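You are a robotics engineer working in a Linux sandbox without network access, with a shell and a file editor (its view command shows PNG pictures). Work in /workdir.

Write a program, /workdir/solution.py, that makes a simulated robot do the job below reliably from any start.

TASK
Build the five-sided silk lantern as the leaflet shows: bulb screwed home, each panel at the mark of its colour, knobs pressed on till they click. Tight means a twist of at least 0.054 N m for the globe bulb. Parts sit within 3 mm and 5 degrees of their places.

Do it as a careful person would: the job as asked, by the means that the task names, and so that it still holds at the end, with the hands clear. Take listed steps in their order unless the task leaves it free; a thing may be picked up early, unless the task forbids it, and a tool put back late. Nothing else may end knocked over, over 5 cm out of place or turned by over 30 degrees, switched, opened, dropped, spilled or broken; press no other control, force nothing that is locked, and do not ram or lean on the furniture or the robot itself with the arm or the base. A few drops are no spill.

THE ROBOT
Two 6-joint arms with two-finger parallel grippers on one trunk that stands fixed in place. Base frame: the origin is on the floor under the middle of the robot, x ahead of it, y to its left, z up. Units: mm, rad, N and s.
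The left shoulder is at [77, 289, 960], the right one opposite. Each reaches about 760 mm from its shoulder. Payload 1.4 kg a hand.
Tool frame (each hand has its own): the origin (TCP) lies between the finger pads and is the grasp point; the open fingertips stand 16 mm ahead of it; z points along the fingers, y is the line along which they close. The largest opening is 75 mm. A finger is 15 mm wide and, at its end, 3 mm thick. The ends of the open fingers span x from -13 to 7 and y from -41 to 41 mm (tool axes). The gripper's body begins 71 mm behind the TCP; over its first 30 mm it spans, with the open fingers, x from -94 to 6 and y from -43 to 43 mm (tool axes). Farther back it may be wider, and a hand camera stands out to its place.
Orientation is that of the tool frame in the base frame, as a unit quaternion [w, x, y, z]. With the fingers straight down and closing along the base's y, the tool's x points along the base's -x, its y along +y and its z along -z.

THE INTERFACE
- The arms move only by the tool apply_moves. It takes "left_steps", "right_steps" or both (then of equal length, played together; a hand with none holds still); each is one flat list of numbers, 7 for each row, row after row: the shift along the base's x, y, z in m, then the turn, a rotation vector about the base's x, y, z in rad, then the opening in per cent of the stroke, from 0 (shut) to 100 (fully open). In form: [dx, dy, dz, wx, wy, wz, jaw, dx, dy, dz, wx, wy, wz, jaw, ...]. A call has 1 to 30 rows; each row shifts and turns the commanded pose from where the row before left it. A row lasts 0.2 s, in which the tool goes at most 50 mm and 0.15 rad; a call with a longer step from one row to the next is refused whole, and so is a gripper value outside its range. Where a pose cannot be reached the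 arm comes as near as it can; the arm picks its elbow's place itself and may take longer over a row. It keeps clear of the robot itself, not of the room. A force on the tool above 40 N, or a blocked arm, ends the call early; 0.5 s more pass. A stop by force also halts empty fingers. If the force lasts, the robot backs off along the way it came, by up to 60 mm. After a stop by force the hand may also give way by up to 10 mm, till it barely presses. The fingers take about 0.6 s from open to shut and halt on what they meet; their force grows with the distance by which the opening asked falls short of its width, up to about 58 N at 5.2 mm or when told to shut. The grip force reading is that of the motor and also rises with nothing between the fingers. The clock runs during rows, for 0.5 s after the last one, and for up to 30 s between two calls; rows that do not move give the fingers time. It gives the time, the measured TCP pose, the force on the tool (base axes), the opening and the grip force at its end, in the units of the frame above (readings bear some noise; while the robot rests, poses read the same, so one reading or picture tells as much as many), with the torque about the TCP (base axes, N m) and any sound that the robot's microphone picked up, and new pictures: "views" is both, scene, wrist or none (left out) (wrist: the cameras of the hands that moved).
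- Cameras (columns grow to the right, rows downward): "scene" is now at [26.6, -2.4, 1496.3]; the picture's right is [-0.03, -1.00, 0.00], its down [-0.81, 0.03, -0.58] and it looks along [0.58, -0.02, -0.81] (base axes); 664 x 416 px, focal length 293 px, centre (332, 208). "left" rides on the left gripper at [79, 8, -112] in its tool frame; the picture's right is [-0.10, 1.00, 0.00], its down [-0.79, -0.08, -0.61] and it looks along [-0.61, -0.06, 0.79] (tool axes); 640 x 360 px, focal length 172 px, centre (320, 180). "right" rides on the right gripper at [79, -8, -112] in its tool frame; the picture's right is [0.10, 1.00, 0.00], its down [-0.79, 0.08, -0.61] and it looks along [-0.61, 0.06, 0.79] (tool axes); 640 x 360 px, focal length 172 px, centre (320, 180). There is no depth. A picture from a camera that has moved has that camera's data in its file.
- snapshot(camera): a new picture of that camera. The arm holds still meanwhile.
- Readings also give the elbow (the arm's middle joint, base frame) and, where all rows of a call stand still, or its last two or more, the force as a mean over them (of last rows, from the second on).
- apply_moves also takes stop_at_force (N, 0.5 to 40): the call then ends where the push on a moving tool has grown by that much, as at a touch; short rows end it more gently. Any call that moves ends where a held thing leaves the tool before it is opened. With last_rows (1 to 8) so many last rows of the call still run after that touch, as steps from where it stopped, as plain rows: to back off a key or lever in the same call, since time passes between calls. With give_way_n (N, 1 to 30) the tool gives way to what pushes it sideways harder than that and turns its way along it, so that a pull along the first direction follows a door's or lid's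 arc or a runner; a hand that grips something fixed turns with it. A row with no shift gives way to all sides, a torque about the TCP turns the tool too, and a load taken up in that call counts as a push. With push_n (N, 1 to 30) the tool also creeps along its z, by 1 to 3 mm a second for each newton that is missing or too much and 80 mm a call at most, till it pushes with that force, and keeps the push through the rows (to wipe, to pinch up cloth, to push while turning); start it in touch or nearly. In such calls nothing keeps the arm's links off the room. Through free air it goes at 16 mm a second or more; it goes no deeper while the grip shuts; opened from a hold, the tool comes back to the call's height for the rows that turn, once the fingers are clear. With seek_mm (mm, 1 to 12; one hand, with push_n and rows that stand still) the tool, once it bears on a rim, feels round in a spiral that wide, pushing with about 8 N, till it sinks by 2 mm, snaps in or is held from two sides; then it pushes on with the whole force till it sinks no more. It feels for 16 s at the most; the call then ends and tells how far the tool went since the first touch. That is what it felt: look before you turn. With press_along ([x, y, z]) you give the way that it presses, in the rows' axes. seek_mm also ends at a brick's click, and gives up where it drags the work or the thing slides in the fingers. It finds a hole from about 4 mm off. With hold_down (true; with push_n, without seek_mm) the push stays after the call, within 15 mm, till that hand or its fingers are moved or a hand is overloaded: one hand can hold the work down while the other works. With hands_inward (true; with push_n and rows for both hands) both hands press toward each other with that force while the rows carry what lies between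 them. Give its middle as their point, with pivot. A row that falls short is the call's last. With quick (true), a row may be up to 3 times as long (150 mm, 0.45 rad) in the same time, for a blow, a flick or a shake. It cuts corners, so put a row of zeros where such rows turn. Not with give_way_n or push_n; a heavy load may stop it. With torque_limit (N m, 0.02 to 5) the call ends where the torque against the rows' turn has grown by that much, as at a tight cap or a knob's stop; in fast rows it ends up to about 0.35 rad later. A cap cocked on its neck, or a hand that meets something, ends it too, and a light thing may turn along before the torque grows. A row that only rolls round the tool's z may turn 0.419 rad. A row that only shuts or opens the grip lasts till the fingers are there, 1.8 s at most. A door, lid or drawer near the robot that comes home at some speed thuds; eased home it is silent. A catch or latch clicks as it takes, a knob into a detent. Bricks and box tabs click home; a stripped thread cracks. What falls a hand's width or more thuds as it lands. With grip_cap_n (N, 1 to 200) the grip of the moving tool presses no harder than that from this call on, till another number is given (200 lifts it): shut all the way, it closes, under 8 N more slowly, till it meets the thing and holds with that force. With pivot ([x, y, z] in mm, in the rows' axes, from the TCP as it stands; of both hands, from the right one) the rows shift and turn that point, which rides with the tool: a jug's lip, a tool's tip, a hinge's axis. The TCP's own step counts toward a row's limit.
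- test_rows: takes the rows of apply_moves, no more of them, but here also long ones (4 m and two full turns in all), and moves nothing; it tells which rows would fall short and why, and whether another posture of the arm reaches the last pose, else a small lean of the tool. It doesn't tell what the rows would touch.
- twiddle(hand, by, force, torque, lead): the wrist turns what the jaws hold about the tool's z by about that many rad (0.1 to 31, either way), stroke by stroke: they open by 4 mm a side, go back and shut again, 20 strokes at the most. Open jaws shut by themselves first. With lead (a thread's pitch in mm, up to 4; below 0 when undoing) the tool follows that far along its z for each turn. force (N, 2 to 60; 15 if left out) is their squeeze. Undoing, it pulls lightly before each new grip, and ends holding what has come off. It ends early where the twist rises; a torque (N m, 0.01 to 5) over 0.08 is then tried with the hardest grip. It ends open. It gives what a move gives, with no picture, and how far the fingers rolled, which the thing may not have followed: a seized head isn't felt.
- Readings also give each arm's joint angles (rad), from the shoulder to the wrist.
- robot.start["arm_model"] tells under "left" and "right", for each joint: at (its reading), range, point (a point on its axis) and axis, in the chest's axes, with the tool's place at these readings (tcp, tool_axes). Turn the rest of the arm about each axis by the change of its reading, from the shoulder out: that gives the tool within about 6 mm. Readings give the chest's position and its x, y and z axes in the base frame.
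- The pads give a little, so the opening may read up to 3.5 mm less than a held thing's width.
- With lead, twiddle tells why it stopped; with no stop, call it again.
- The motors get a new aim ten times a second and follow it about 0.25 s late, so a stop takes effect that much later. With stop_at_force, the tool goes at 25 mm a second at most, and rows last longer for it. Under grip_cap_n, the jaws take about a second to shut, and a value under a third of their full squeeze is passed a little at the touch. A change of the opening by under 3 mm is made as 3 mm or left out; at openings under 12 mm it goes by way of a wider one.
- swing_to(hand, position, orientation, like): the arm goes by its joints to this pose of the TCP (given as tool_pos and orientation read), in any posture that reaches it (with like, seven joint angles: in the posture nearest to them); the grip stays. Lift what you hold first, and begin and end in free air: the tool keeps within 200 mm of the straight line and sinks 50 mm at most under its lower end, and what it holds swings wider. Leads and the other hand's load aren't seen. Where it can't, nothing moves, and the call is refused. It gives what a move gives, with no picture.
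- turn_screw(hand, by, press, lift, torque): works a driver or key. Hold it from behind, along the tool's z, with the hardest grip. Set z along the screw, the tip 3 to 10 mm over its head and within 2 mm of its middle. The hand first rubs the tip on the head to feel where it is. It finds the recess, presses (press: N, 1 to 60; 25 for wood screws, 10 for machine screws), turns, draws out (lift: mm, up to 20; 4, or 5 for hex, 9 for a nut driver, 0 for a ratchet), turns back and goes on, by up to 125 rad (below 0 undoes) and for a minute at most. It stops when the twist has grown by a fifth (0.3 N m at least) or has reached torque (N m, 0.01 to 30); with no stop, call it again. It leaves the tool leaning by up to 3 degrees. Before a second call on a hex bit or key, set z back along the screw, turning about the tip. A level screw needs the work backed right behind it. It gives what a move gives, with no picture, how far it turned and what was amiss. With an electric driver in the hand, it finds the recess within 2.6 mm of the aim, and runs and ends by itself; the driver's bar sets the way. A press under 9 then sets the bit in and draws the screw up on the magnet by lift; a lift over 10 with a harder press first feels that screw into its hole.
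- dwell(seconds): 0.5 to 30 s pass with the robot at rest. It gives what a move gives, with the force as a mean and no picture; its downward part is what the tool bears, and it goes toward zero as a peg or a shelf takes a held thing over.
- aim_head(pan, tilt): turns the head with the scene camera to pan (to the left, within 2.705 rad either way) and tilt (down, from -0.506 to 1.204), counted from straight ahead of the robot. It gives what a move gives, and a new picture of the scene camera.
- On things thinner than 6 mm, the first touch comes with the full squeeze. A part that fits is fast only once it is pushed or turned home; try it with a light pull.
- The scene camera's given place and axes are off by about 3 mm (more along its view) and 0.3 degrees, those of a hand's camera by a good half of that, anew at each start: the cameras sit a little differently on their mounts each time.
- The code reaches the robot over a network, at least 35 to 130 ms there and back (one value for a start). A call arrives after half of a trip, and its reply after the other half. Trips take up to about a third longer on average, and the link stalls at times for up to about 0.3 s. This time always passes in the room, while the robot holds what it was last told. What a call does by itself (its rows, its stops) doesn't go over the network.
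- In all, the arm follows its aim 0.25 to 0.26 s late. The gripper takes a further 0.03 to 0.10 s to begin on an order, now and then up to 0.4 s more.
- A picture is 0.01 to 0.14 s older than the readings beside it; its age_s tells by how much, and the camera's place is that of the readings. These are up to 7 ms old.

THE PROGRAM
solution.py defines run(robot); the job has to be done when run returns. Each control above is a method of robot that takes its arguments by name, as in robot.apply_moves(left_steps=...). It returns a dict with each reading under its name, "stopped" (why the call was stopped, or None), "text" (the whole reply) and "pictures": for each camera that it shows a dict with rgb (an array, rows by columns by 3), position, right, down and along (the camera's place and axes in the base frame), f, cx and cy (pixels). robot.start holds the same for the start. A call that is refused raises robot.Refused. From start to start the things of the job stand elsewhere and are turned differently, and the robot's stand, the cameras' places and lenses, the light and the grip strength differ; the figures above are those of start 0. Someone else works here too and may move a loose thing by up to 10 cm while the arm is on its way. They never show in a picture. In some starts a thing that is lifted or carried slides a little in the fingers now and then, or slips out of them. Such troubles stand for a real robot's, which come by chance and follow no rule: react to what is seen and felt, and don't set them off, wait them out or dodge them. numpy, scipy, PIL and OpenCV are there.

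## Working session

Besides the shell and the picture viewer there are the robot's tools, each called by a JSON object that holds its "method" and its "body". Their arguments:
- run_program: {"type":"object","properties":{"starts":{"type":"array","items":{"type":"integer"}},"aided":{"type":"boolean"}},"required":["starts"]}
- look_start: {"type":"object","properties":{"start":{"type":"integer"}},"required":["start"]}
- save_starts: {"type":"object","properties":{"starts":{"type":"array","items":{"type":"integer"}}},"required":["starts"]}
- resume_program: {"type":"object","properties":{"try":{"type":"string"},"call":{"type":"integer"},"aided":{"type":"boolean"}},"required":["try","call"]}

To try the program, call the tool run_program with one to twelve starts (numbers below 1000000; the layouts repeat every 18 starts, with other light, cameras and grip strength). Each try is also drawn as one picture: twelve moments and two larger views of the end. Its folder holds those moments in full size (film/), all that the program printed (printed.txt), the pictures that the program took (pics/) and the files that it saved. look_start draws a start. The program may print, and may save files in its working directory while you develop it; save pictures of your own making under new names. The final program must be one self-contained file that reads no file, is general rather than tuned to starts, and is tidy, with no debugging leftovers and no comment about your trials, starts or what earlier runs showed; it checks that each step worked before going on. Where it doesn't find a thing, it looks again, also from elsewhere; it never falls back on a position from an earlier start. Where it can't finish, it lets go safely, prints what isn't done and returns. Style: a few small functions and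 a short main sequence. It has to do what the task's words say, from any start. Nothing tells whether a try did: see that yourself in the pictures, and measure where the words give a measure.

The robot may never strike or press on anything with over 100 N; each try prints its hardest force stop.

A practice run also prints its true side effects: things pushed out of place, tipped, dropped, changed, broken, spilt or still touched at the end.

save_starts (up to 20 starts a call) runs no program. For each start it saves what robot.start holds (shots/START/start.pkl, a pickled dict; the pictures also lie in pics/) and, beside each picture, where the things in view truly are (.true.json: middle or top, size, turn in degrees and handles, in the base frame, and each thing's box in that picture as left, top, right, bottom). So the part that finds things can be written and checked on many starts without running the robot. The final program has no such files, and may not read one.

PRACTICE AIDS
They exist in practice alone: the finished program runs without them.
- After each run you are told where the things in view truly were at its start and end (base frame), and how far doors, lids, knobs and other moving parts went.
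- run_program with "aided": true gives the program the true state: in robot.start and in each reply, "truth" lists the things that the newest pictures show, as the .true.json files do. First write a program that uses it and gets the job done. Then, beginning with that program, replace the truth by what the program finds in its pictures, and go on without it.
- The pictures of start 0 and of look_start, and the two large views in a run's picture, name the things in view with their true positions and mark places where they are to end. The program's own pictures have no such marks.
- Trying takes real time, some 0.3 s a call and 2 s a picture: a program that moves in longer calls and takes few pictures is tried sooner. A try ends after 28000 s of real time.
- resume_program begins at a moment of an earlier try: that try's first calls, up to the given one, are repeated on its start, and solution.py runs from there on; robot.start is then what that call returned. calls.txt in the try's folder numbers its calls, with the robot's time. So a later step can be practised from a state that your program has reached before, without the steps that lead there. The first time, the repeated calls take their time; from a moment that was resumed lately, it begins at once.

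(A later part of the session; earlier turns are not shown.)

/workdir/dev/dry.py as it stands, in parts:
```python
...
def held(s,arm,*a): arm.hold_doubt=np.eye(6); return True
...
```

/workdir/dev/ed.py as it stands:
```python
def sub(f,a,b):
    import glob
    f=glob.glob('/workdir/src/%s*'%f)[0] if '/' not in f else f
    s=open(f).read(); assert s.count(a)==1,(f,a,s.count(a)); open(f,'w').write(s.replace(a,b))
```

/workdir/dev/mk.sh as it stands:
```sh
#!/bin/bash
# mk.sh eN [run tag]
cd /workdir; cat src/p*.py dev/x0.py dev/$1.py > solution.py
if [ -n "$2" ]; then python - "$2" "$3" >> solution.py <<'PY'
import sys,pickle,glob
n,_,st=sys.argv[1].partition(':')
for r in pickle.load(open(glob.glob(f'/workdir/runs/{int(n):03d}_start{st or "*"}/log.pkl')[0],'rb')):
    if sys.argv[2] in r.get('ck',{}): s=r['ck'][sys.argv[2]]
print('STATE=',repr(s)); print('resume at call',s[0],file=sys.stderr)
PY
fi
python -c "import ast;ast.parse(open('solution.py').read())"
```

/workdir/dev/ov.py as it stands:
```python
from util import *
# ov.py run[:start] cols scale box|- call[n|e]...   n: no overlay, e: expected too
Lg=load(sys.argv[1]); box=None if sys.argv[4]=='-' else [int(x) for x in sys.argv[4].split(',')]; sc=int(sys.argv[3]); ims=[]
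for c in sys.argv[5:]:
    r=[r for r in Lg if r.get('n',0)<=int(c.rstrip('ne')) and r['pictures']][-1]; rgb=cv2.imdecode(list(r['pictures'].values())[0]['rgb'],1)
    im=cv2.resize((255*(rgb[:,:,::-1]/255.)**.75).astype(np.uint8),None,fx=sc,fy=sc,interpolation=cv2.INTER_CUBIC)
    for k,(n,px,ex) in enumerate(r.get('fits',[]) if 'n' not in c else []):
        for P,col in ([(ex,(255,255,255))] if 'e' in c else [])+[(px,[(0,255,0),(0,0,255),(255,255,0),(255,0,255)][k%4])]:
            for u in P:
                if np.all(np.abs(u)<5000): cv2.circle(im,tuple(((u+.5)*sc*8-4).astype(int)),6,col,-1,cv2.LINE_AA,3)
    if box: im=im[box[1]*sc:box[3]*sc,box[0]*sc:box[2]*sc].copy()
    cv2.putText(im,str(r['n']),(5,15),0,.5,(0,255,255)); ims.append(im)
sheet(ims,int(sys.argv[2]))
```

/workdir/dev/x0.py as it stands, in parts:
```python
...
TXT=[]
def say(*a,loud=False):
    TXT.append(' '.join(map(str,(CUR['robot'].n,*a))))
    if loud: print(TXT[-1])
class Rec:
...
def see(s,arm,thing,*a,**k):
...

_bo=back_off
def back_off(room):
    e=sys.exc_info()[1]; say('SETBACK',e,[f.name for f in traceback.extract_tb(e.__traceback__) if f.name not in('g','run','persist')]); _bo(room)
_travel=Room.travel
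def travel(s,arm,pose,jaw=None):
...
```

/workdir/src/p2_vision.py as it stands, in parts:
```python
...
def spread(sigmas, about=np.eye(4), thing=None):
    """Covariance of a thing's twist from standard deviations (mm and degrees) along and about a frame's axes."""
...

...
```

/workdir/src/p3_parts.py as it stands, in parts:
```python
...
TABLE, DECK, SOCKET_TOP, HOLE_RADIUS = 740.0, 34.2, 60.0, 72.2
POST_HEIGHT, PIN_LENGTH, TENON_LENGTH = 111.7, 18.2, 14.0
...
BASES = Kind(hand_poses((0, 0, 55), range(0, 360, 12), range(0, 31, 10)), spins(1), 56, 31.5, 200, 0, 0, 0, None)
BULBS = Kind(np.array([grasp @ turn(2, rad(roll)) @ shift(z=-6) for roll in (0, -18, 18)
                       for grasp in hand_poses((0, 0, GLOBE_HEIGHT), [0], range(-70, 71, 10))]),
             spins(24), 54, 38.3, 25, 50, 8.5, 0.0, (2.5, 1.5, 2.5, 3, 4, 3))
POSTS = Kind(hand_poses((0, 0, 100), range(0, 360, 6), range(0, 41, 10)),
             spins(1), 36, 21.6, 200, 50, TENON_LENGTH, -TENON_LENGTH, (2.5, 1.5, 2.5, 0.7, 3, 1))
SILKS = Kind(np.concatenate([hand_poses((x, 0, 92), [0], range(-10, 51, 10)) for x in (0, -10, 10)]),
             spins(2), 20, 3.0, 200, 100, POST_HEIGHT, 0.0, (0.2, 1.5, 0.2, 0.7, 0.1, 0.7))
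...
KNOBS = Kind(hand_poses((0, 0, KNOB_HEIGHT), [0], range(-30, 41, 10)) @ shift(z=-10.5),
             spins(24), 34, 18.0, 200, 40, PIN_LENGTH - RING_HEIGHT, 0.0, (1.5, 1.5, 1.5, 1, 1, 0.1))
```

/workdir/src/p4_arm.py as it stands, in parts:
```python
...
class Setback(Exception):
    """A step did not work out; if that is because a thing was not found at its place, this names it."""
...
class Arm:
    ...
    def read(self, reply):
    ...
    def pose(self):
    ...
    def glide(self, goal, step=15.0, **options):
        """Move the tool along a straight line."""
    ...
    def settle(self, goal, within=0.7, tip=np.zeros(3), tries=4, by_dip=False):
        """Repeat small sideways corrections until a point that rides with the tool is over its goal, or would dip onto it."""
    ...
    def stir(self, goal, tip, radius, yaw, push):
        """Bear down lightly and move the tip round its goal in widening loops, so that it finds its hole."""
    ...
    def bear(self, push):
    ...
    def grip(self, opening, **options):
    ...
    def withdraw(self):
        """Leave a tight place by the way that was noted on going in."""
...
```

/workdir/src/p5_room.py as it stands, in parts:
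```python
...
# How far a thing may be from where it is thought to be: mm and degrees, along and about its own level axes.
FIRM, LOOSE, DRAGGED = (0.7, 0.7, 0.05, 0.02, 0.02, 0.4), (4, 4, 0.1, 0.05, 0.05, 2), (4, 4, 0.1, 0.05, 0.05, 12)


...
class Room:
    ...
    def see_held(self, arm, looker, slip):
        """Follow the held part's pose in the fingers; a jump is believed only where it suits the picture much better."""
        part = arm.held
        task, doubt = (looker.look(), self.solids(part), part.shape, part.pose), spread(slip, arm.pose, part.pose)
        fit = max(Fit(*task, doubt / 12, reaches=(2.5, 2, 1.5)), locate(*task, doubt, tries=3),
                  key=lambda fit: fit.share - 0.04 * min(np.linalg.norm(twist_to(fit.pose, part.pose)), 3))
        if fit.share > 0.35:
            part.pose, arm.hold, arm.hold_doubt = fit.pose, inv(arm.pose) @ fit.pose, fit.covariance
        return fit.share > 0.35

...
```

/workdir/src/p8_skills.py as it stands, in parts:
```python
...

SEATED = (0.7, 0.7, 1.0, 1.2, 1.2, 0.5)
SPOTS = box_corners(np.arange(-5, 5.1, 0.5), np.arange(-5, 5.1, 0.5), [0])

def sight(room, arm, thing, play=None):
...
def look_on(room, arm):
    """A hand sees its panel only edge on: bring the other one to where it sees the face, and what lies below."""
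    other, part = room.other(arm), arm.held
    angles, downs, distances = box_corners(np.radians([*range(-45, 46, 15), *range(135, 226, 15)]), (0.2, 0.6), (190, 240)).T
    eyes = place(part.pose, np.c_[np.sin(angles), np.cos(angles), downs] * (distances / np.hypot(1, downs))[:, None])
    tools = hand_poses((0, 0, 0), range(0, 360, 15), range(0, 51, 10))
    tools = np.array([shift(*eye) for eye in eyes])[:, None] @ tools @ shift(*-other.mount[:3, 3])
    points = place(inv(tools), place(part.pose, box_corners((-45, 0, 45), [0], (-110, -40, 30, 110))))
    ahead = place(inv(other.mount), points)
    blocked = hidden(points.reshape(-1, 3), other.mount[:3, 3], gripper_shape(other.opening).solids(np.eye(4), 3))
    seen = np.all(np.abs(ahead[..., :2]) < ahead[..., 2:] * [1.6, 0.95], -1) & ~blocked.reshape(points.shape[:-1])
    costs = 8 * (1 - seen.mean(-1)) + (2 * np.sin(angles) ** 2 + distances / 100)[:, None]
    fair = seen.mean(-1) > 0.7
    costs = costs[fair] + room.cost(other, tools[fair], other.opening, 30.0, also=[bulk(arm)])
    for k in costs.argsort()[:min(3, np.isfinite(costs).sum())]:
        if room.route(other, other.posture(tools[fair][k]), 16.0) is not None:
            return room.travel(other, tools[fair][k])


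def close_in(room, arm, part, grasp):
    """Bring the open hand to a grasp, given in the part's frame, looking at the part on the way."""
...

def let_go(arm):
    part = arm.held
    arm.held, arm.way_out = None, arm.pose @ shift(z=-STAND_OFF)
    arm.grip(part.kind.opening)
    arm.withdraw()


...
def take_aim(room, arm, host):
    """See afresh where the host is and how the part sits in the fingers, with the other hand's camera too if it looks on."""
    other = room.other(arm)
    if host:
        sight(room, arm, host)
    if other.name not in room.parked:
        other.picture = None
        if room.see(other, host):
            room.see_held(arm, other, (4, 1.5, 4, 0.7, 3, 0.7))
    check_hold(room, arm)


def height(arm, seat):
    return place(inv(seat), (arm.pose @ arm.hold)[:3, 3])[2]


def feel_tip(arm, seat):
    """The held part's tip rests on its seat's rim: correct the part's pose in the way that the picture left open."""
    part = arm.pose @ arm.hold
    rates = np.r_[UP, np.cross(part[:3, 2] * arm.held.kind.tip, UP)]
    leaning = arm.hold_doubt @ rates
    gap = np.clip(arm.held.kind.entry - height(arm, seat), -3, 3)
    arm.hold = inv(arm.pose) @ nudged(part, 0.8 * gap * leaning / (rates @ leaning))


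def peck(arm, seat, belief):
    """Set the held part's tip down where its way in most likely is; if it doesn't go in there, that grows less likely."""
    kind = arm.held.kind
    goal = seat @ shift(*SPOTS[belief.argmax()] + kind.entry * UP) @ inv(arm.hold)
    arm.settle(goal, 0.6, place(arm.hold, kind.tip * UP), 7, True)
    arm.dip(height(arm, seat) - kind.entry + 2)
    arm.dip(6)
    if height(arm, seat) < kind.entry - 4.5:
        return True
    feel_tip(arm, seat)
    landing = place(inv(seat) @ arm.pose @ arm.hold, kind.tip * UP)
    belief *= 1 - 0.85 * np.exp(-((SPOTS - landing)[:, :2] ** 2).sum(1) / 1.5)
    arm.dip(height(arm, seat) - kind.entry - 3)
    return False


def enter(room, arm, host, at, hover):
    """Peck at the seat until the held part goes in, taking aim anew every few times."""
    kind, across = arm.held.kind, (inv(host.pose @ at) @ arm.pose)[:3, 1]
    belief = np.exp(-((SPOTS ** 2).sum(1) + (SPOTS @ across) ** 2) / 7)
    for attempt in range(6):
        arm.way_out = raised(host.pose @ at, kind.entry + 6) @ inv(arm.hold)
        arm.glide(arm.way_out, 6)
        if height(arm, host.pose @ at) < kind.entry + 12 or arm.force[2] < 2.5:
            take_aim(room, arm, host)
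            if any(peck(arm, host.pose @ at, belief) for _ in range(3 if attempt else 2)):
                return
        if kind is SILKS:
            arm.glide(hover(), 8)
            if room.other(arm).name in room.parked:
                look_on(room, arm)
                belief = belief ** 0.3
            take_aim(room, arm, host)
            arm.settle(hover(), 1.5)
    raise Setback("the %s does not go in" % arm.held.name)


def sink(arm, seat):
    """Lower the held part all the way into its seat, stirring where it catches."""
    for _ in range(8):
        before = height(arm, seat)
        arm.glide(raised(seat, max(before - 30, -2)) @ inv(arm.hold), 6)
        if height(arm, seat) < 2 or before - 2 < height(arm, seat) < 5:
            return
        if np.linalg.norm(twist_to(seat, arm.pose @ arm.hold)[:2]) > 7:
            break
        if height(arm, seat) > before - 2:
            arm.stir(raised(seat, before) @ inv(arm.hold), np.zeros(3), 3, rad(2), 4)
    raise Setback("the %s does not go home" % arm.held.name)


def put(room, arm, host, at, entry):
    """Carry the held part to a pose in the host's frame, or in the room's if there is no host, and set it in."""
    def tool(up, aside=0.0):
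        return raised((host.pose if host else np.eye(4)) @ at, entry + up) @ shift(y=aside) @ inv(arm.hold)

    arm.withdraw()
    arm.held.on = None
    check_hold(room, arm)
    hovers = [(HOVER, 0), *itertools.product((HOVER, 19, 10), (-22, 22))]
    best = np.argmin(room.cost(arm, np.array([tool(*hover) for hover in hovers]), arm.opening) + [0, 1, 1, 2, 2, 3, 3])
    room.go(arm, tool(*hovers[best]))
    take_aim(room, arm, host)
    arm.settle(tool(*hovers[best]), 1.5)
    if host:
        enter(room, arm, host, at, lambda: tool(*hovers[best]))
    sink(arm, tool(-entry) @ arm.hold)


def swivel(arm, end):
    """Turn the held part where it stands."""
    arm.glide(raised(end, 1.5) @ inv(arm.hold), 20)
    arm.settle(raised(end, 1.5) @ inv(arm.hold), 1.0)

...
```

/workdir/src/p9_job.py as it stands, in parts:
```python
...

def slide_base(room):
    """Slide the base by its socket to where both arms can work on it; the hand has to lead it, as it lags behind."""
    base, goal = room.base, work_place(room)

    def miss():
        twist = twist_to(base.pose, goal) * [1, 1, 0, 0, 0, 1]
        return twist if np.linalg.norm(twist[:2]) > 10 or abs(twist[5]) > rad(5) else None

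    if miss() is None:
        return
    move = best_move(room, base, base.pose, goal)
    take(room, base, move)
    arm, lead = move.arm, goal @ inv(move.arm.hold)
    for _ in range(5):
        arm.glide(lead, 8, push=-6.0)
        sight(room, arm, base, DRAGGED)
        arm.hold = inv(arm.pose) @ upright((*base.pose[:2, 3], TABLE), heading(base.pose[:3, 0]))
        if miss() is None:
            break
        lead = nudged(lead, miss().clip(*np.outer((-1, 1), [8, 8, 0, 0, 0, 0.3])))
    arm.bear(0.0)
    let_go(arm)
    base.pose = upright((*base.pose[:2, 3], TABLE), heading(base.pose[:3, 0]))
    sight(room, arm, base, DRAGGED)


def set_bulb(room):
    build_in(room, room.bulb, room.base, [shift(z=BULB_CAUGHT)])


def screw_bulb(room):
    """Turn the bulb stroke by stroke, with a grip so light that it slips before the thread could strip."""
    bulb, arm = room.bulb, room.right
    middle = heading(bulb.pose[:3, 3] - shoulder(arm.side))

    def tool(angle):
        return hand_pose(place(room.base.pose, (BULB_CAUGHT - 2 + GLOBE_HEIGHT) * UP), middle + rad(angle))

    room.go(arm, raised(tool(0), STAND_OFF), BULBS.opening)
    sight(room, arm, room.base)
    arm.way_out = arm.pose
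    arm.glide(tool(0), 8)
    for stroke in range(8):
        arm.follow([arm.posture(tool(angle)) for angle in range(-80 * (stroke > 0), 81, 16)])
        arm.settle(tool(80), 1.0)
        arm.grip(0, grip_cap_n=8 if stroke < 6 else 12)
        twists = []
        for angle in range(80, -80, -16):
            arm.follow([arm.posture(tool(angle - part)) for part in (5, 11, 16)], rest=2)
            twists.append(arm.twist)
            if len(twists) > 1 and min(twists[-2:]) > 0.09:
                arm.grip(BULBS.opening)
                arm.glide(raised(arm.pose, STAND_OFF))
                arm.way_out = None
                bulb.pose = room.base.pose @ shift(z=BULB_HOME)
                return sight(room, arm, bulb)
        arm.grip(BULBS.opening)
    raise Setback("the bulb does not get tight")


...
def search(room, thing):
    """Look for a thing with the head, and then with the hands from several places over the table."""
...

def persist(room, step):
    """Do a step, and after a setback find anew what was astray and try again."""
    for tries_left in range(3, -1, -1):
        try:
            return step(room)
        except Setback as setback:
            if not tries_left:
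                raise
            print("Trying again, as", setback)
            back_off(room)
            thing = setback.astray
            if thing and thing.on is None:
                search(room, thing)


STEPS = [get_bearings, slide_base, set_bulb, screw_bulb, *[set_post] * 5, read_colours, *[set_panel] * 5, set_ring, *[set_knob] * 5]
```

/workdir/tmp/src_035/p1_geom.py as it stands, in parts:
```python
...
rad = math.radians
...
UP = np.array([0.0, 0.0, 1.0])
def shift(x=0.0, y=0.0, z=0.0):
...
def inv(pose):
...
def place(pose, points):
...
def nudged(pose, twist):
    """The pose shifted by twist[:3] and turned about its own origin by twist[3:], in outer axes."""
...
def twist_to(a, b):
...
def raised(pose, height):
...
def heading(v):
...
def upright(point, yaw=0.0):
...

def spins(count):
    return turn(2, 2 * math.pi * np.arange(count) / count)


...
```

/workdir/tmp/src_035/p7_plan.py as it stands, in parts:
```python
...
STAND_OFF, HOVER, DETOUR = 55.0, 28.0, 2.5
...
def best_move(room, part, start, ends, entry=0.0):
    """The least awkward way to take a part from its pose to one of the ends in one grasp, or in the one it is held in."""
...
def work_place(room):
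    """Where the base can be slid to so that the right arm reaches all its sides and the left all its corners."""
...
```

```bash
cd /workdir; for s in 2 3; do sed -n '/CHECKPOINT s0/,$p' runs/036_start$s/say.txt | cut -c1-150; done; sed -n '/CHECKPOINT s5/,$p' runs/036_start6/say.txt | cut -c1-150 | head -75; cd dev; python ov.py 36:2 2 2 - 16 21e
```

```text
11 CHECKPOINT s0
11 ['red', 'yellow', 'green', 'purple', 'blue'] ['panel', 'panel', 'panel', 'panel', 'panel']
11 TAKE base right cost 0.0 lean 0 0 [387.5 -172.5 740.0]
13     r see base 264/0.89 [-1.2 1.0 -0.0 -0.1 0.2 0.0] 
16     r see base 257/0.89 [0.5 -0.1 0.2 -0.0 -0.1 0.0] 
19   gripped 33.2 [0.1 0.0 -3.8 -0.0 0.1 0.0] F [-0.2 0.6 1.7]
21     r see base 127/0.46 [-2.3 2.4 -0.7 -0.1 0.2 18.6] BAD
21 SETBACK the base is not where it was ['slide_base', 'sight']
27 TAKE base right cost 0.0 lean 2 2 [505.2 -37.6 922.7]
28 NOWAY [-40.0 2.5 103.8 77.8 88.4 -40.5] [26.9 60.7 13.7 108.4 87.6 18.6] leeway -0.36 [41.5 47.8]
28 SETBACK no way for the right arm ['slide_base', 'take', 'close_in', 'go', 'travel', 'travel']
28 TAKE base right cost 0.0 lean 2 2 [505.2 -37.6 922.7]
28 NOWAY [-40.0 2.5 103.8 77.8 88.4 -40.5] [26.9 60.7 13.7 108.4 87.6 18.6] leeway -0.36 [41.5 47.8]
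28 SETBACK no way for the right arm ['slide_base', 'take', 'close_in', 'go', 'travel', 'travel']
28 TAKE base right cost 0.0 lean 2 2 [505.2 -37.6 922.7]
28 NOWAY [-40.0 2.5 103.8 77.8 88.4 -40.5] [26.9 60.7 13.7 108.4 87.6 18.6] leeway -0.36 [41.5 47.8]
28 SETBACK no way for the right arm ['persist', 'slide_base', 'take', 'close_in', 'go', 'travel', 'travel']
11 CHECKPOINT s0
11 ['blue', 'red', 'yellow', 'green', 'purple'] ['panel', 'panel', 'panel', 'panel', 'panel']
11 TAKE base right cost 0.0 lean 0 0 [339.3 -151.7 740.8]
13     r see base 264/0.91 [-3.2 -8.1 -0.4 -0.1 0.0 0.1] 
15     r see base 262/0.91 [0.2 0.2 -0.3 -0.0 -0.0 -0.0] 
20   gripped 32.9 [-0.0 -0.0 -3.5 -0.0 0.1 0.0] F [0.5 -0.2 2.9]
22     r see base 152/0.53 [-1.8 -1.5 -3.8 0.0 0.5 -19.1] 
24     r see base 272/0.96 [-0.9 0.6 4.3 0.4 -0.1 -1.8] 
26     r see base 271/0.95 [-1.0 0.2 0.4 0.1 0.2 -1.1] 
28     r see base 171/0.60 [-0.6 -0.1 0.6 -0.1 0.1 1.0] 
30     r see base 140/0.49 [-1.2 -0.7 0.5 -0.2 0.1 0.6] BAD
30 SETBACK the base is not where it was ['slide_base', 'sight']
32   [apply_moves] stopped in row 19 (right hand): the held thing left the tool; the commanded pose is now the measured one stopped in row 19 (right h
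32 SETBACK the right arm was stopped: stopped in row 19 (right hand): the held thing left the tool; the commanded pose is now the measured one ['persi
201 CHECKPOINT s5
201 TAKE post right cost 0.1 lean 10 10 [441.6 -431.6 757.1]
203     r see post rack 287/0.72 [-1.7 -2.0 -0.8 -0.1 -0.0 0.6] 
203     r see post 55/0.61 [1.5 1.2 -0.1 0.9 -0.6 -0.3] 
206     r see post rack 260/0.72 [-1.0 -1.9 -0.3 -0.1 0.1 -0.3] 
206     r see post 64/0.75 [0.9 0.7 -0.1 -0.1 -0.2 0.4] 
211   gripped 21.8 [-0.4 -0.0 -3.4 -0.0 0.0 -0.0] F [-1.0 0.0 0.9]
213     r held post 69/0.57 [1.4 1.4 2.9 -0.4 1.5 -0.1] 
215     r see base 346/0.71 [-4.5 6.1 0.2 0.7 0.1 -0.3] 
215     r held post 78/0.58 [-0.1 0.1 1.0 0.0 0.8 -0.5] 
217    glide [-0.4 2.3 18.3 0.3 0.1 -0.1] F [0.7 -1.6 -1.1] o 21.8
218     r see base 306/0.69 [-0.3 0.6 -0.0 0.1 -0.0 0.0] 
218     r held post 92/0.68 [0.9 -0.2 0.9 -0.0 1.0 -0.5] 
222    settle [0.5 -1.8 17.3 0.3 0.2 -0.0] F [1.1 -1.6 -0.0] o 21.8
223    dip [-0.4 1.4 11.2 1.3 0.5 0.0] F [-0.6 0.1 -0.1] o 21.8
225    dip [-0.8 2.7 7.8 1.8 0.7 0.0] F [-1.1 0.6 5.0] o 21.8
226    glide [-1.6 2.7 8.3 -0.1 0.1 -0.0] F [0.1 -0.2 6.0] o 21.8
227    STIR [-0.8 3.1 7.7 -0.2 0.1 -0.2] F [0.8 0.3 9.2] o 21.8
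228    glide [-0.6 3.0 7.1 -0.2 0.1 0.2] F [-1.0 2.4 10.2] o 21.8
229    STIR [-0.9 3.1 7.1 -0.2 0.2 -0.2] F [-0.2 0.5 11.2] o 21.8
230    glide [-0.9 3.1 6.9 -0.2 0.2 0.4] F [-0.3 2.5 12.2] o 21.8
231    STIR [-0.5 3.1 7.1 -0.3 0.2 -0.1] F [0.3 -0.0 12.1] o 21.8
232    glide [-0.2 2.8 6.8 -0.3 0.2 0.3] F [-0.3 2.8 11.7] o 21.8
233    STIR [0.6 3.0 7.1 -0.2 -0.0 -0.0] F [0.4 -0.8 12.3] o 21.8
234    glide [-0.0 2.6 7.1 -0.3 -0.0 0.4] F [-0.4 2.6 11.0] o 21.8
235    STIR [0.8 2.9 7.2 -0.2 -0.2 -0.2] F [-0.6 0.9 12.2] o 21.8
236    glide [-0.7 1.9 7.0 -0.3 -0.1 0.1] F [-0.6 1.4 12.2] o 21.8
237    STIR [-0.3 2.3 7.2 -0.3 -0.3 -0.0] F [-1.2 1.4 10.9] o 21.8
238    glide [-0.6 1.8 7.1 -0.4 -0.2 -0.0] F [-0.3 1.3 12.2] o 21.8
239    STIR [-0.1 2.1 7.1 -0.4 -0.3 -0.1] F [0.7 -0.6 10.5] o 21.8
240    glide [-0.5 1.5 7.0 -0.5 -0.2 -0.0] F [-0.3 1.9 13.3] o 21.8
241    STIR [-0.8 1.5 7.2 -0.5 -0.2 -0.3] F [0.0 0.8 11.1] o 21.8
241 SETBACK the post does not go home ['set_post', 'build_in', 'bring', 'put', 'sink']
243    glide [-2.4 4.7 12.0 1.7 0.7 0.7] F [0.2 1.2 -1.5] o 21.8
244     r held post 91/0.67 [0.2 -0.5 -0.0 0.2 0.2 -0.2] 
246     r see base 377/0.73 [0.6 -1.4 0.3 -0.2 -0.0 -0.1] 
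246     r held post 86/0.64 [-0.3 0.2 0.7 -0.2 0.5 -0.8] 
247    settle [-1.4 0.8 48.1 0.2 0.0 -0.0] F [-0.5 0.8 -1.0] o 21.8
248    glide [-1.7 1.8 19.9 0.0 0.1 -0.3] F [-0.6 -0.5 0.1] o 21.8
249     r see base 315/0.69 [-0.6 1.0 -0.9 0.1 0.1 0.1] 
249     r held post 87/0.64 [0.4 -0.2 0.2 0.0 0.5 -0.5] 
251    settle [0.4 -2.4 18.5 -0.5 -0.2 0.0] F [-0.5 -0.2 0.1] o 21.8
252    dip [-0.2 0.7 12.9 0.5 0.1 -0.1] F [-0.1 0.0 -0.5] o 21.8
253    dip [-1.8 4.6 7.6 1.5 0.5 -0.1] F [-0.7 -0.7 2.9] o 21.8
254    glide [-2.4 4.4 7.8 0.0 -0.0 -0.2] F [0.1 -0.2 8.6] o 21.8
255    STIR [-2.2 4.7 7.0 -0.2 -0.0 -0.1] F [-0.4 -0.1 10.0] o 21.8
256    glide [-1.9 4.3 7.1 0.1 0.0 0.3] F [-0.2 2.3 8.8] o 21.8
257    STIR [-2.2 4.4 7.0 0.1 0.1 -0.1] F [-0.7 1.6 8.8] o 21.8
258    glide [-2.1 4.1 6.8 0.1 0.1 -0.0] F [-0.3 1.2 11.5] o 21.8
259    STIR [-2.7 4.0 6.9 -0.1 0.2 -0.3] F [0.2 1.0 13.9] o 21.8
260    glide [-2.3 3.5 6.8 -0.2 0.1 0.1] F [-1.1 1.9 11.4] o 21.8
261    STIR [-2.1 3.7 7.0 -0.2 0.0 -0.2] F [1.0 0.3 12.3] o 21.8
262    glide [-1.7 2.8 6.5 -0.2 0.0 0.2] F [-0.6 1.4 11.4] o 21.8
263    STIR [-1.9 3.2 6.9 -0.4 -0.1 -0.2] F [0.6 0.2 12.0] o 21.8
264    glide [-1.7 2.2 6.9 -0.4 0.0 0.1] F [-1.3 2.6 10.1] o 21.8
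265    STIR [-1.9 2.2 7.1 -0.4 0.0 -0.3] F [0.5 1.9 7.7] o 21.8
266    glide [-1.4 2.0 6.7 -0.4 -0.0 0.2] F [0.3 1.8 11.4] o 21.8
267    STIR [-2.1 2.5 7.1 -0.5 0.0 -0.2] F [0.8 0.1 13.2] o 21.8
268    glide [-1.7 1.8 6.8 -0.4 0.0 0.1] F [-0.6 1.8 9.0] o 21.8
269    STIR [-1.5 1.9 7.0 -0.5 -0.1 -0.2] F [0.7 0.7 9.8] o 21.8
269 SETBACK the post does not go home ['set_post', 'build_in', 'bring', 'put', 'sink']
271    glide [-4.1 6.1 12.6 1.3 0.7 0.5] F [0.4 1.6 -0.3] o 21.8
272     r held post 90/0.66 [0.5 0.1 1.1 -0.1 1.0 -0.4] 
274     r see base 339/0.70 [1.1 -0.1 1.3 -0.0 -0.1 -0.0] 
274     r held post 87/0.64 [-0.3 0.1 0.0 -0.1 -0.2 -0.0] 
274    settle [0.6 -2.5 45.6 -1.0 -0.5 -0.0] F [-0.3 -0.3 -1.4] o 21.8
275    glide [-1.1 2.5 18.6 -0.2 -0.1 -0.2] F [0.0 0.1 -0.2] o 21.8
276     r see base 322/0.69 [-1.3 0.1 -1.1 -0.1 0.1 0.1] 
276     r held post 91/0.67 [0.3 0.1 -0.0 -0.0 0.1 -0.0] 
282    settle [0.8 -2.2 18.0 -0.8 -0.4 -0.0] F [0.1 1.3 0.3] o 21.8
284    dip [-1.1 1.9 11.4 0.4 0.1 -0.0] F [0.7 -0.5 1.1] o 21.8
286    dip [-2.9 5.9 6.3 1.2 0.5 -0.1] F [0.4 -0.4 4.0] o 21.8
287    glide [-2.7 5.8 5.6 0.7 0.3 -0.1] F [-0.1 1.3 12.6] o 21.8
288    STIR [-2.8 6.3 5.4 0.5 0.2 -0.1] F [0.7 -0.7 12.6] o 21.8
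289    glide [-3.0 5.3 5.5 0.3 0.3 0.2] F [0.3 1.9 12.6] o 21.8
```

View /workdir/tmp/a.png

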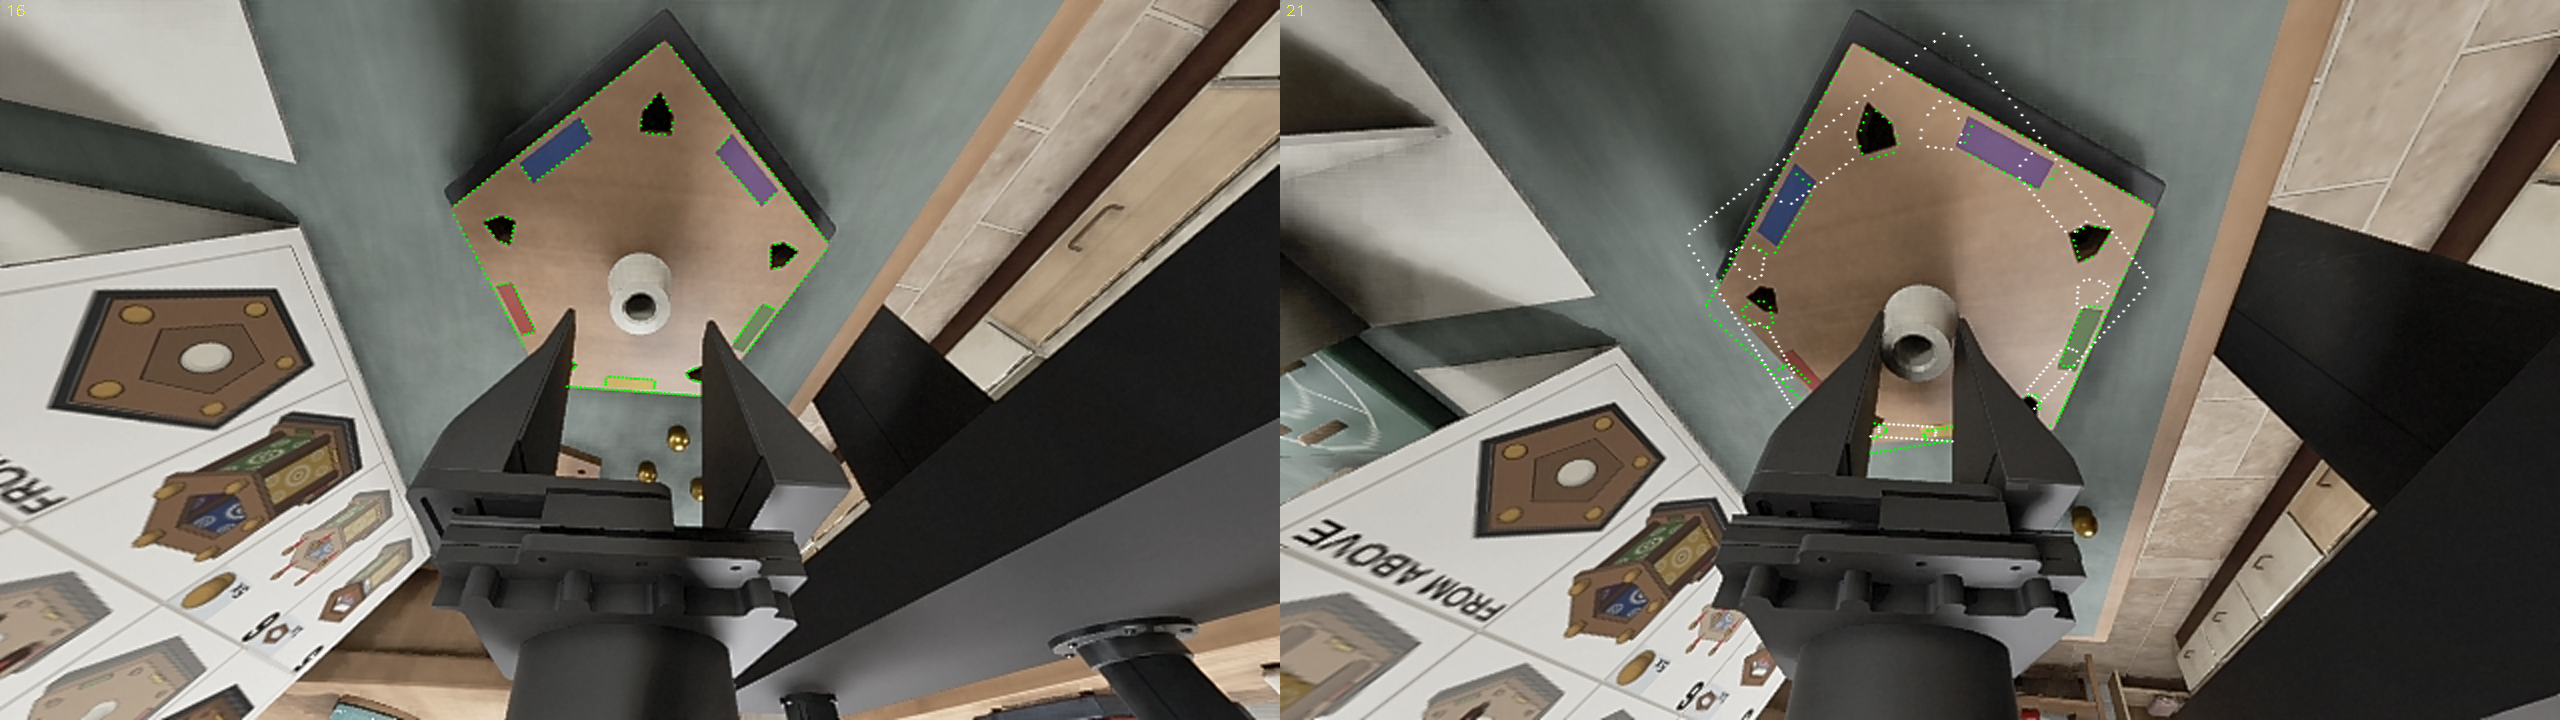

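```bash
cd /workdir/dev; grep -n "held post" ../runs/036_start6/say.txt | head -8; python ov.py 36:6 4 5 260,60,380,260 180e 213e 218n 276
```

```text
47:157     r held post 80/0.58 [0.7 0.2 0.2 -0.0 0.6 0.1] 
49:159     r held post 95/0.67 [0.9 -0.1 0.1 0.2 0.8 0.0] 
52:163     r held post 100/0.70 [0.5 -0.1 0.5 0.1 0.3 0.1] 
69:185     r held post 69/0.49 [-0.0 0.3 -0.3 0.1 0.2 -0.0] BAD
71:187     r held post 70/0.49 [0.1 0.2 0.8 -0.2 -0.0 0.0] BAD
74:190     r held post 71/0.50 [0.2 0.1 0.5 -0.1 0.0 0.0] BAD
91:213     r held post 69/0.57 [1.4 1.4 2.9 -0.4 1.5 -0.1] 
93:215     r held post 78/0.58 [-0.1 0.1 1.0 0.0 0.8 -0.5] 
```

View /workdir/tmp/a.png

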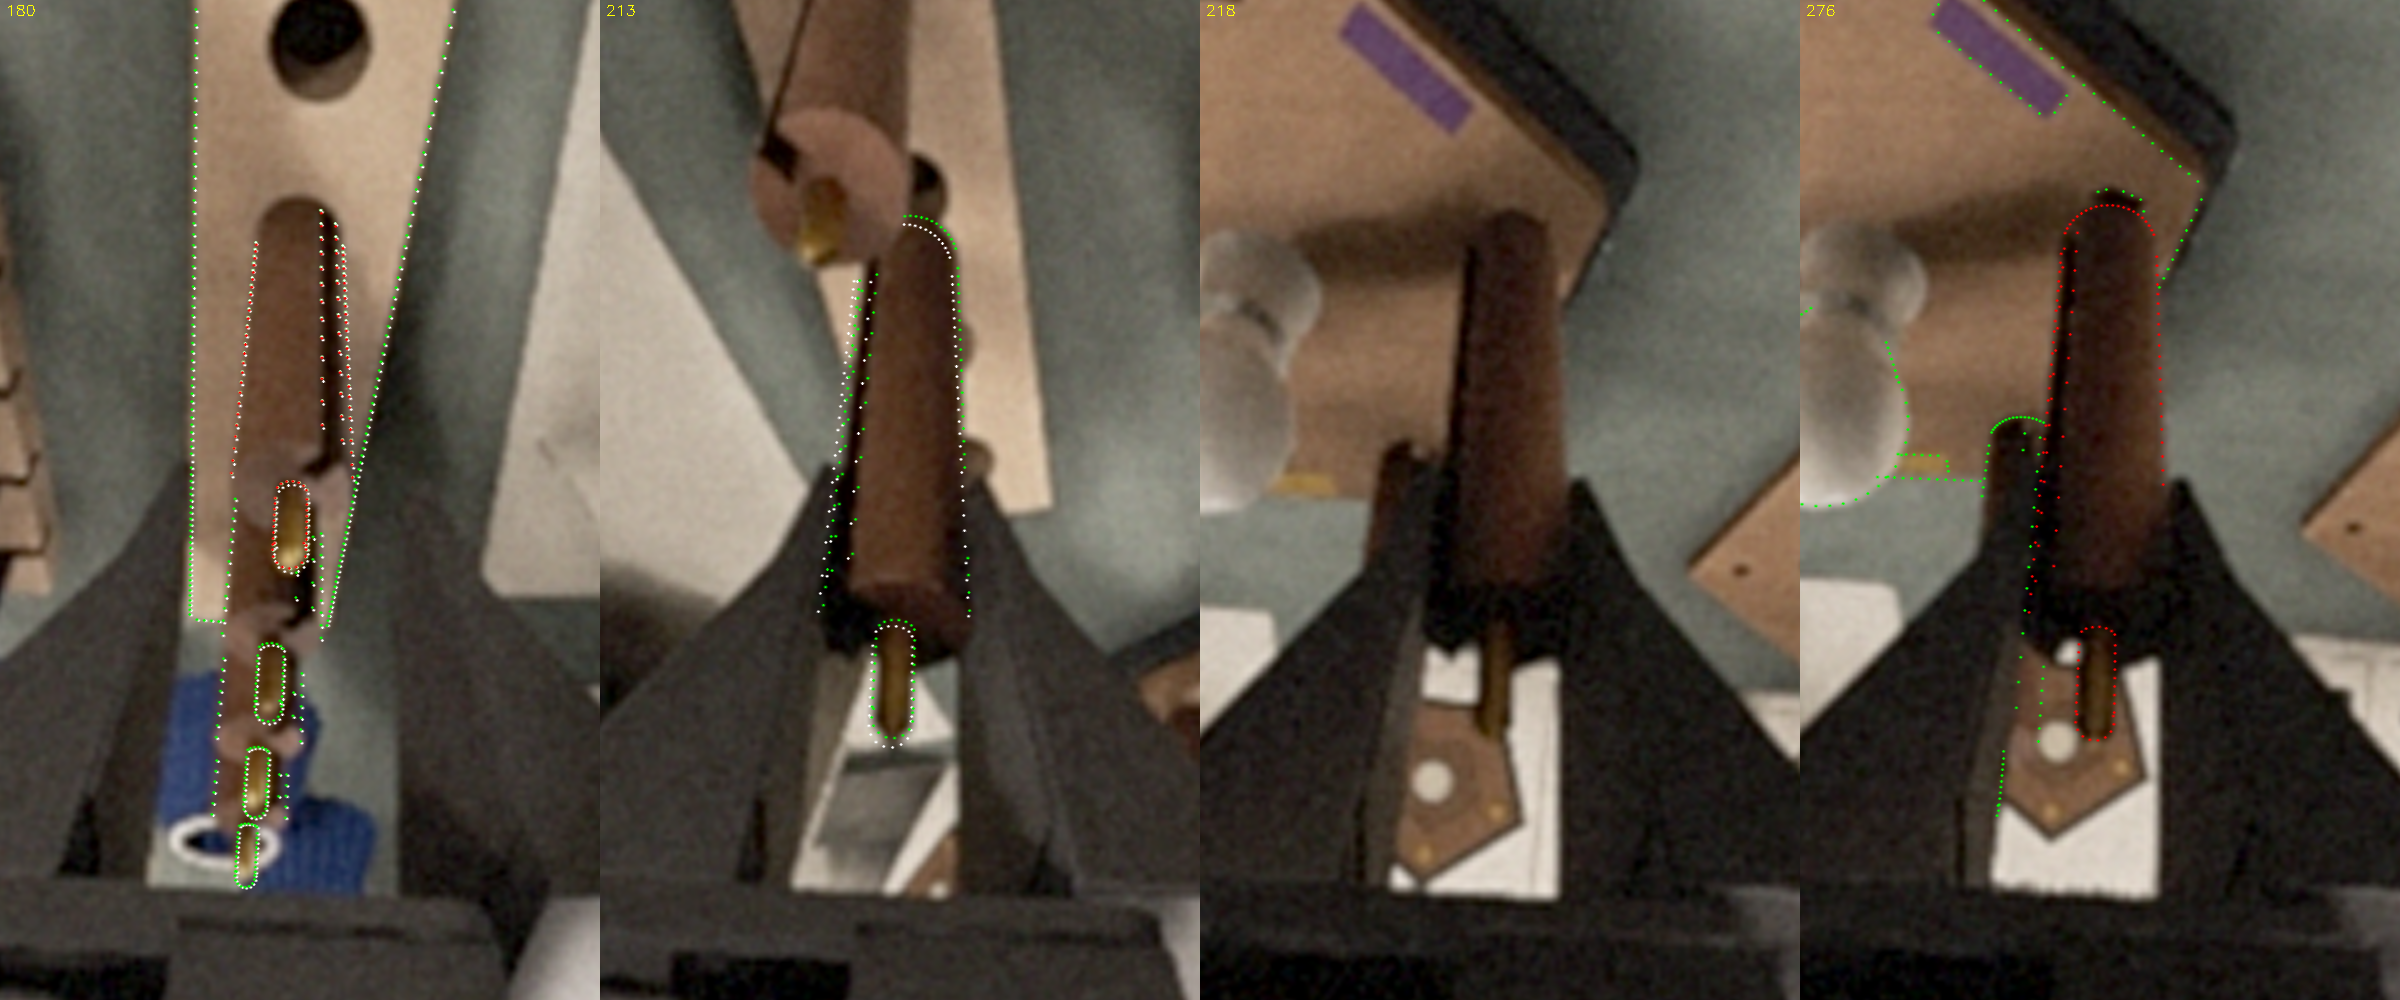

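View /workdir/runs/036_start6/film.png

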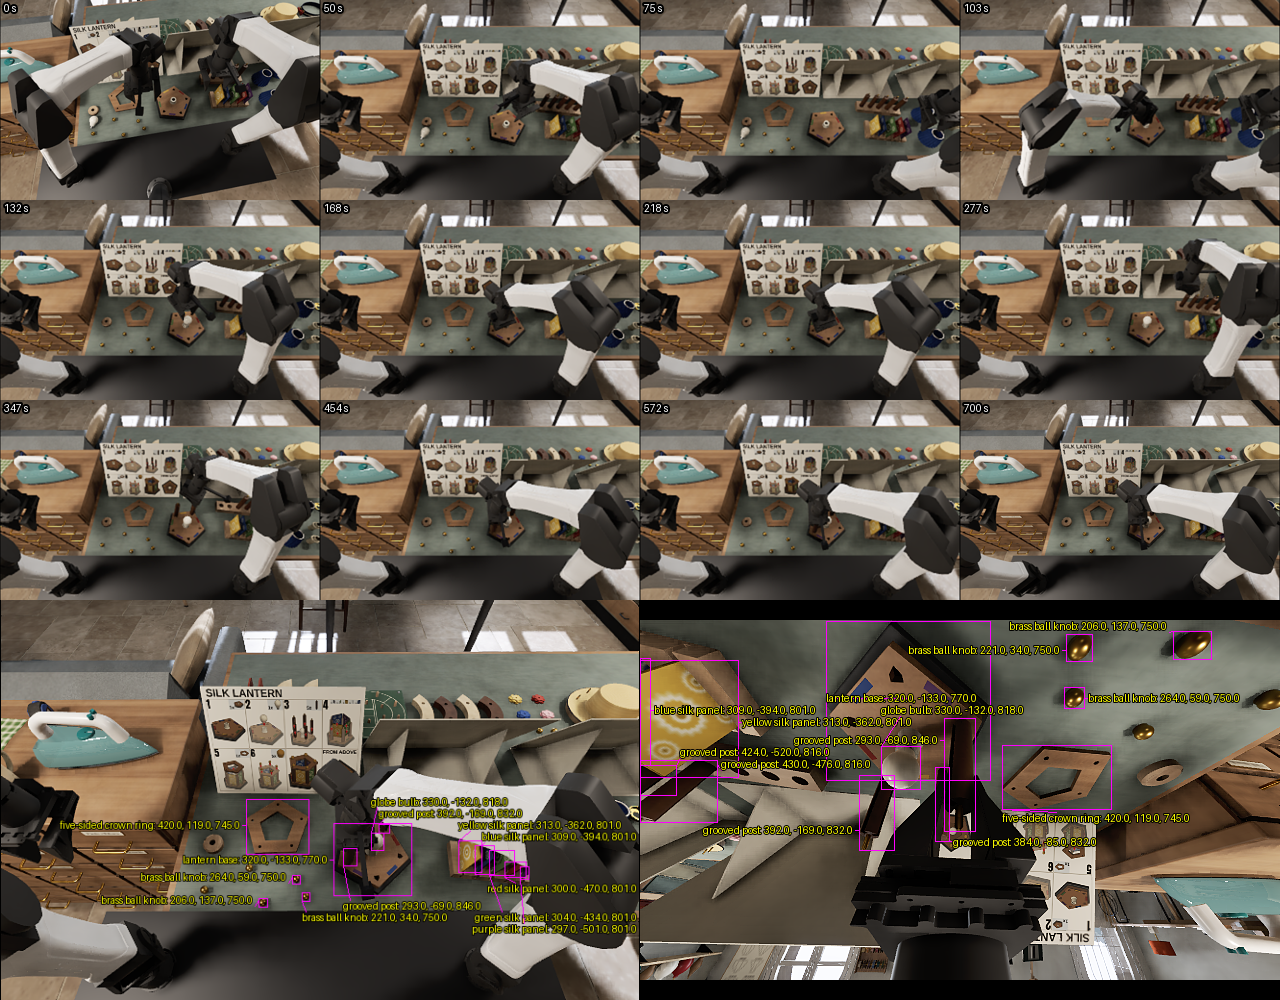

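```bash
cd /workdir/dev; cat > /tmp/e.py <<'E'
from ed import sub
import glob
sub('p3','-TENON_LENGTH, (2.5, 1.5, 2.5, 0.7, 3, 1))','-TENON_LENGTH, (2.5, 1.5, 0.2, 0.7, 3, 1))')
sub('p3','8.5, 0.0, (2.5, 1.5, 2.5, 3, 4, 3))','8.5, 0.0, (2.5, 1.5, 1.0, 3, 4, 3))')
sub('p3','0.0, (1.5, 1.5, 1.5, 1, 1, 0.1))','0.0, (1.5, 1.5, 0.2, 0.2, 0.2, 0.1))')
sub('p5','''            part.pose, arm.hold, arm.hold_doubt = fit.pose, inv(arm.pose) @ fit.pose, fit.covariance
''','''            part.pose, arm.hold = fit.pose, inv(arm.pose) @ fit.pose
            arm.hold_doubt = np.linalg.inv(fit.information + np.linalg.inv(spread(ANY_SLIP, arm.pose, part.pose)))
''')
sub('p5','''FIRM, LOOSE, DRAGGED = (0.7, 0.7, 0.05, 0.02, 0.02, 0.4), (4, 4, 0.1, 0.05, 0.05, 2), (4, 4, 0.1, 0.05, 0.05, 12)
''','''FIRM, LOOSE, SEATED = (0.7, 0.7, 0.05, 0.02, 0.02, 0.4), (4, 4, 0.1, 0.05, 0.05, 2), (0.7, 0.7, 1.0, 1.2, 1.2, 0.5)
DRAGGED, ANY_SLIP = (4, 4, 2, 2.5, 2.5, 12), (4, 1.5, 4, 0.7, 3, 0.7)
''')
sub('p8','''SEATED = (0.7, 0.7, 1.0, 1.2, 1.2, 0.5)
''','')
sub('p8','(4, 1.5, 4, 0.7, 3, 0.7))','ANY_SLIP)')
sub('p8','''    """A hand sees its panel only edge on: bring the other one to where it sees the face, and what lies below."""
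    other, part = room.other(arm), arm.held
''','''    """A hand sees a tall part only end on: bring the other one to where it sees the part's side, and what lies below."""
    other, frame = room.other(arm), upright(arm.held.pose[:3, 3], heading(arm.pose[:3, 1]) - math.pi / 2)
''')
sub('p8','eyes = place(part.pose, ','eyes = place(frame, ')
sub('p8','place(inv(tools), place(part.pose, ','place(inv(tools), place(frame, ')
f=glob.glob('/workdir/src/p8*')[0]; s=open(f).read()
s=s[:s.index('def enter(')]+'''def sink(arm, seat):
    """Lower the held part all the way into its seat, stirring where it catches."""
    catches = 0
    while catches < 3 and np.linalg.norm(twist_to(seat, arm.held.pose)[:2]) < 7:
        before = height(arm, seat)
        arm.glide(raised(seat, max(before - 30, -2)) @ inv(arm.hold), 6)
        if height(arm, seat) < 2 or before - 2 < height(arm, seat) < 5:
            return True
        if height(arm, seat) > before - 2:
            arm.stir(raised(seat, before) @ inv(arm.hold), np.zeros(3), 3, rad(2), 4)
            catches += 1
    return False


def enter(room, arm, host, at, hover):
    """Peck at the seat until the held part goes in; after every few pecks in vain, rise and take a better aim."""
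    kind, across = arm.held.kind, (inv(host.pose @ at) @ arm.pose)[:3, 1]
    belief = np.exp(-((SPOTS ** 2).sum(1) + (SPOTS @ across) ** 2) / 7)
    for attempt in range(5):
        arm.way_out = raised(host.pose @ at, kind.entry + 6) @ inv(arm.hold)
        arm.glide(arm.way_out, 6)
        if arm.force[2] < 3.0:
            take_aim(room, arm, host)
            if any(peck(arm, host.pose @ at, belief) for _ in range(3)) and sink(arm, host.pose @ at):
                return
        arm.withdraw()
        arm.glide(hover(), 8)
        if (kind is SILKS or kind is POSTS) and room.other(arm).name in room.parked:
            look_on(room, arm)
            belief = belief ** 0.3
        take_aim(room, arm, host)
        arm.settle(hover(), 1.5)
    raise Setback("the %s does not go in" % arm.held.name)


'''+s[s.index('def put('):]
open(f,'w').write(s)
sub('p8','''    sink(arm, tool(-entry) @ arm.hold)
''','''    else:
        sink(arm, at)
''')
sub('p8','return place(inv(seat), (arm.pose @ arm.hold)[:3, 3])[2]','return arm.held.pose[2, 3] - seat[2, 3]')
sub('p8','''    arm.hold = inv(arm.pose) @ nudged(part, 0.8 * gap * leaning / (rates @ leaning))
''','''    arm.held.pose = nudged(part, 0.8 * gap * leaning / (rates @ leaning))
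    arm.hold = inv(arm.pose) @ arm.held.pose
''')
sub('p8','''    part = arm.pose @ arm.hold
    rates''','''    part = arm.held.pose
    rates''')
sub('p8','place(inv(seat) @ arm.pose @ arm.hold, kind.tip * UP)','place(inv(seat) @ arm.held.pose, kind.tip * UP)')
sub('p1','''def spins(count):''','''def set_down(pose):
    """The pose made level, on the table."""
    return upright((*pose[:2, 3], TABLE), heading(pose[:3, 0]))


def spins(count):''')
f=glob.glob('/workdir/src/p9*')[0]; s=open(f).read()
s=s[:s.index('def slide_base(')]+'''def slide_base(room):
    """Slide the base by its socket to where both arms can work on it; the hand has to lead it, as it lags behind."""
    base = room.base
    goal = lead = work_place(room)

    def placed():
        return np.abs(twist_to(base.pose, goal) / [9, 9, 99, 1, 1, rad(5)]).max() < 1

    if placed():
        return
    _, arm, grasp, _, _ = best_move(room, base, base.pose, goal)
    close_in(room, arm, base, grasp)
    arm.grip(0, grip_cap_n=BASES.squeeze)
    for _ in range(5):
        hold, arm.way_out = inv(arm.pose) @ base.pose, lead @ grasp @ shift(z=-STAND_OFF)
        arm.glide(lead @ grasp, 8, push=-5.0)
        base.pose = set_down(arm.pose @ hold)
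        room.see(arm, base, DRAGGED)
        if placed():
            break
        lead = nudged(lead, twist_to(base.pose, goal).clip(*np.outer((-1, 1), [8, 8, 0, 0, 0, 0.3])))
    arm.bear(0.0)
    let_go(arm, BASES)
    sight(room, arm, base, DRAGGED)
    base.pose = set_down(base.pose)
    sight(room, arm, base, LOOSE)


'''+s[s.index('def set_bulb('):]
s=s[:s.index('def persist(')]+'''def persist(room, step):
    """Do a step; after a setback, back off, find anew what was astray and try again."""
    astray = None
    for attempt in range(TRIES):
        try:
            if attempt:
                back_off(room)
            if astray and astray.on is None:
                search(room, astray)
            return step(room)
        except Setback as setback:
            if attempt == TRIES - 1:
                raise
            print("Trying again, as", setback)
            astray = setback.astray


TRIES = 4
'''+s[s.index('STEPS = '):]
open(f,'w').write(s)
sub('p9','''                arm.grip(BULBS.opening)
                arm.glide(raised(arm.pose, STAND_OFF))
                arm.way_out = None
''','''                let_go(arm, BULBS)
''')
sub('p8','''def let_go(arm):
    part = arm.held
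    arm.held, arm.way_out = None, arm.pose @ shift(z=-STAND_OFF)
    arm.grip(part.kind.opening)
''','''def let_go(arm, kind):
    arm.held, arm.way_out = None, arm.pose @ shift(z=-STAND_OFF)
    arm.grip(kind.opening)
''')
sub('p8','''        let_go(arm)
    raise''','''        let_go(arm, part.kind)
    raise''')
sub('p8','''    let_go(arm)
    part.on''','''    let_go(arm, part.kind)
    part.on''')
X='/workdir/dev/x0.py'
sub(X,'''_bo=back_off
def back_off(room):
    e=sys.exc_info()[1]; say('SETBACK',e,[f.name for f in traceback.extract_tb(e.__traceback__) if f.name not in('g','run','persist')]); _bo(room)
''','''_print=print
def print(*a):
    e=sys.exc_info()[1]
    if a[0]=='Trying again, as': say('SETBACK',e,[f.name for f in traceback.extract_tb(e.__traceback__) if f.name not in('g','run','persist')])
    _print(*[str(x)[:150] if a[0]=='Trying again, as' else x for x in a])
''')
sub(X,"if loud: print(TXT[-1])","if loud: print(TXT[-1][:200] if 'Traceback' not in TXT[-1] else TXT[-1])")
E
PYTHONPATH=. python /tmp/e.py; export OMP_NUM_THREADS=1; python dry.py 2 & python dry.py 3; wait; cd ..; dev/mk.sh e17
```

```text
2 bu:l0.9(51>20) po:r0.3(0>0) po:r0.3(20>20) po:r0.4(20>20) po:r0.3(20>20) po:r0.3(20>20) ye:r0.4(20>20) bl:r0.3(10>10) gr:r0.3(10>10) re:r0.5(20>20) pu:r0.4(10>10) ri:r0.2(10>10) kn:r0.5(0>0) kn:l0.9(20>20) kn:r0.5(0>0) kn:r0.5(0>0) kn:l1.8(40>40) calls 357 33s
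3 bu:l0.7(30>40) po:r0.1(0>0) po:r0.2(10>10) po:r0.2(10>10) po:r0.2(10>10) po:r0.1(10>10) ye:r0.4(10>10) bl:r0.5(20>20) gr:r0.3(10>10) re:r0.3(10>10) pu:r0.4(10>10) ri:r0.2(10>10) kn:l0.7(10>10) kn:r0.6(0>0) kn:r0.5(0>0) kn:r1.2(20>20) kn:l2.0(30>30) calls 355 38s
```

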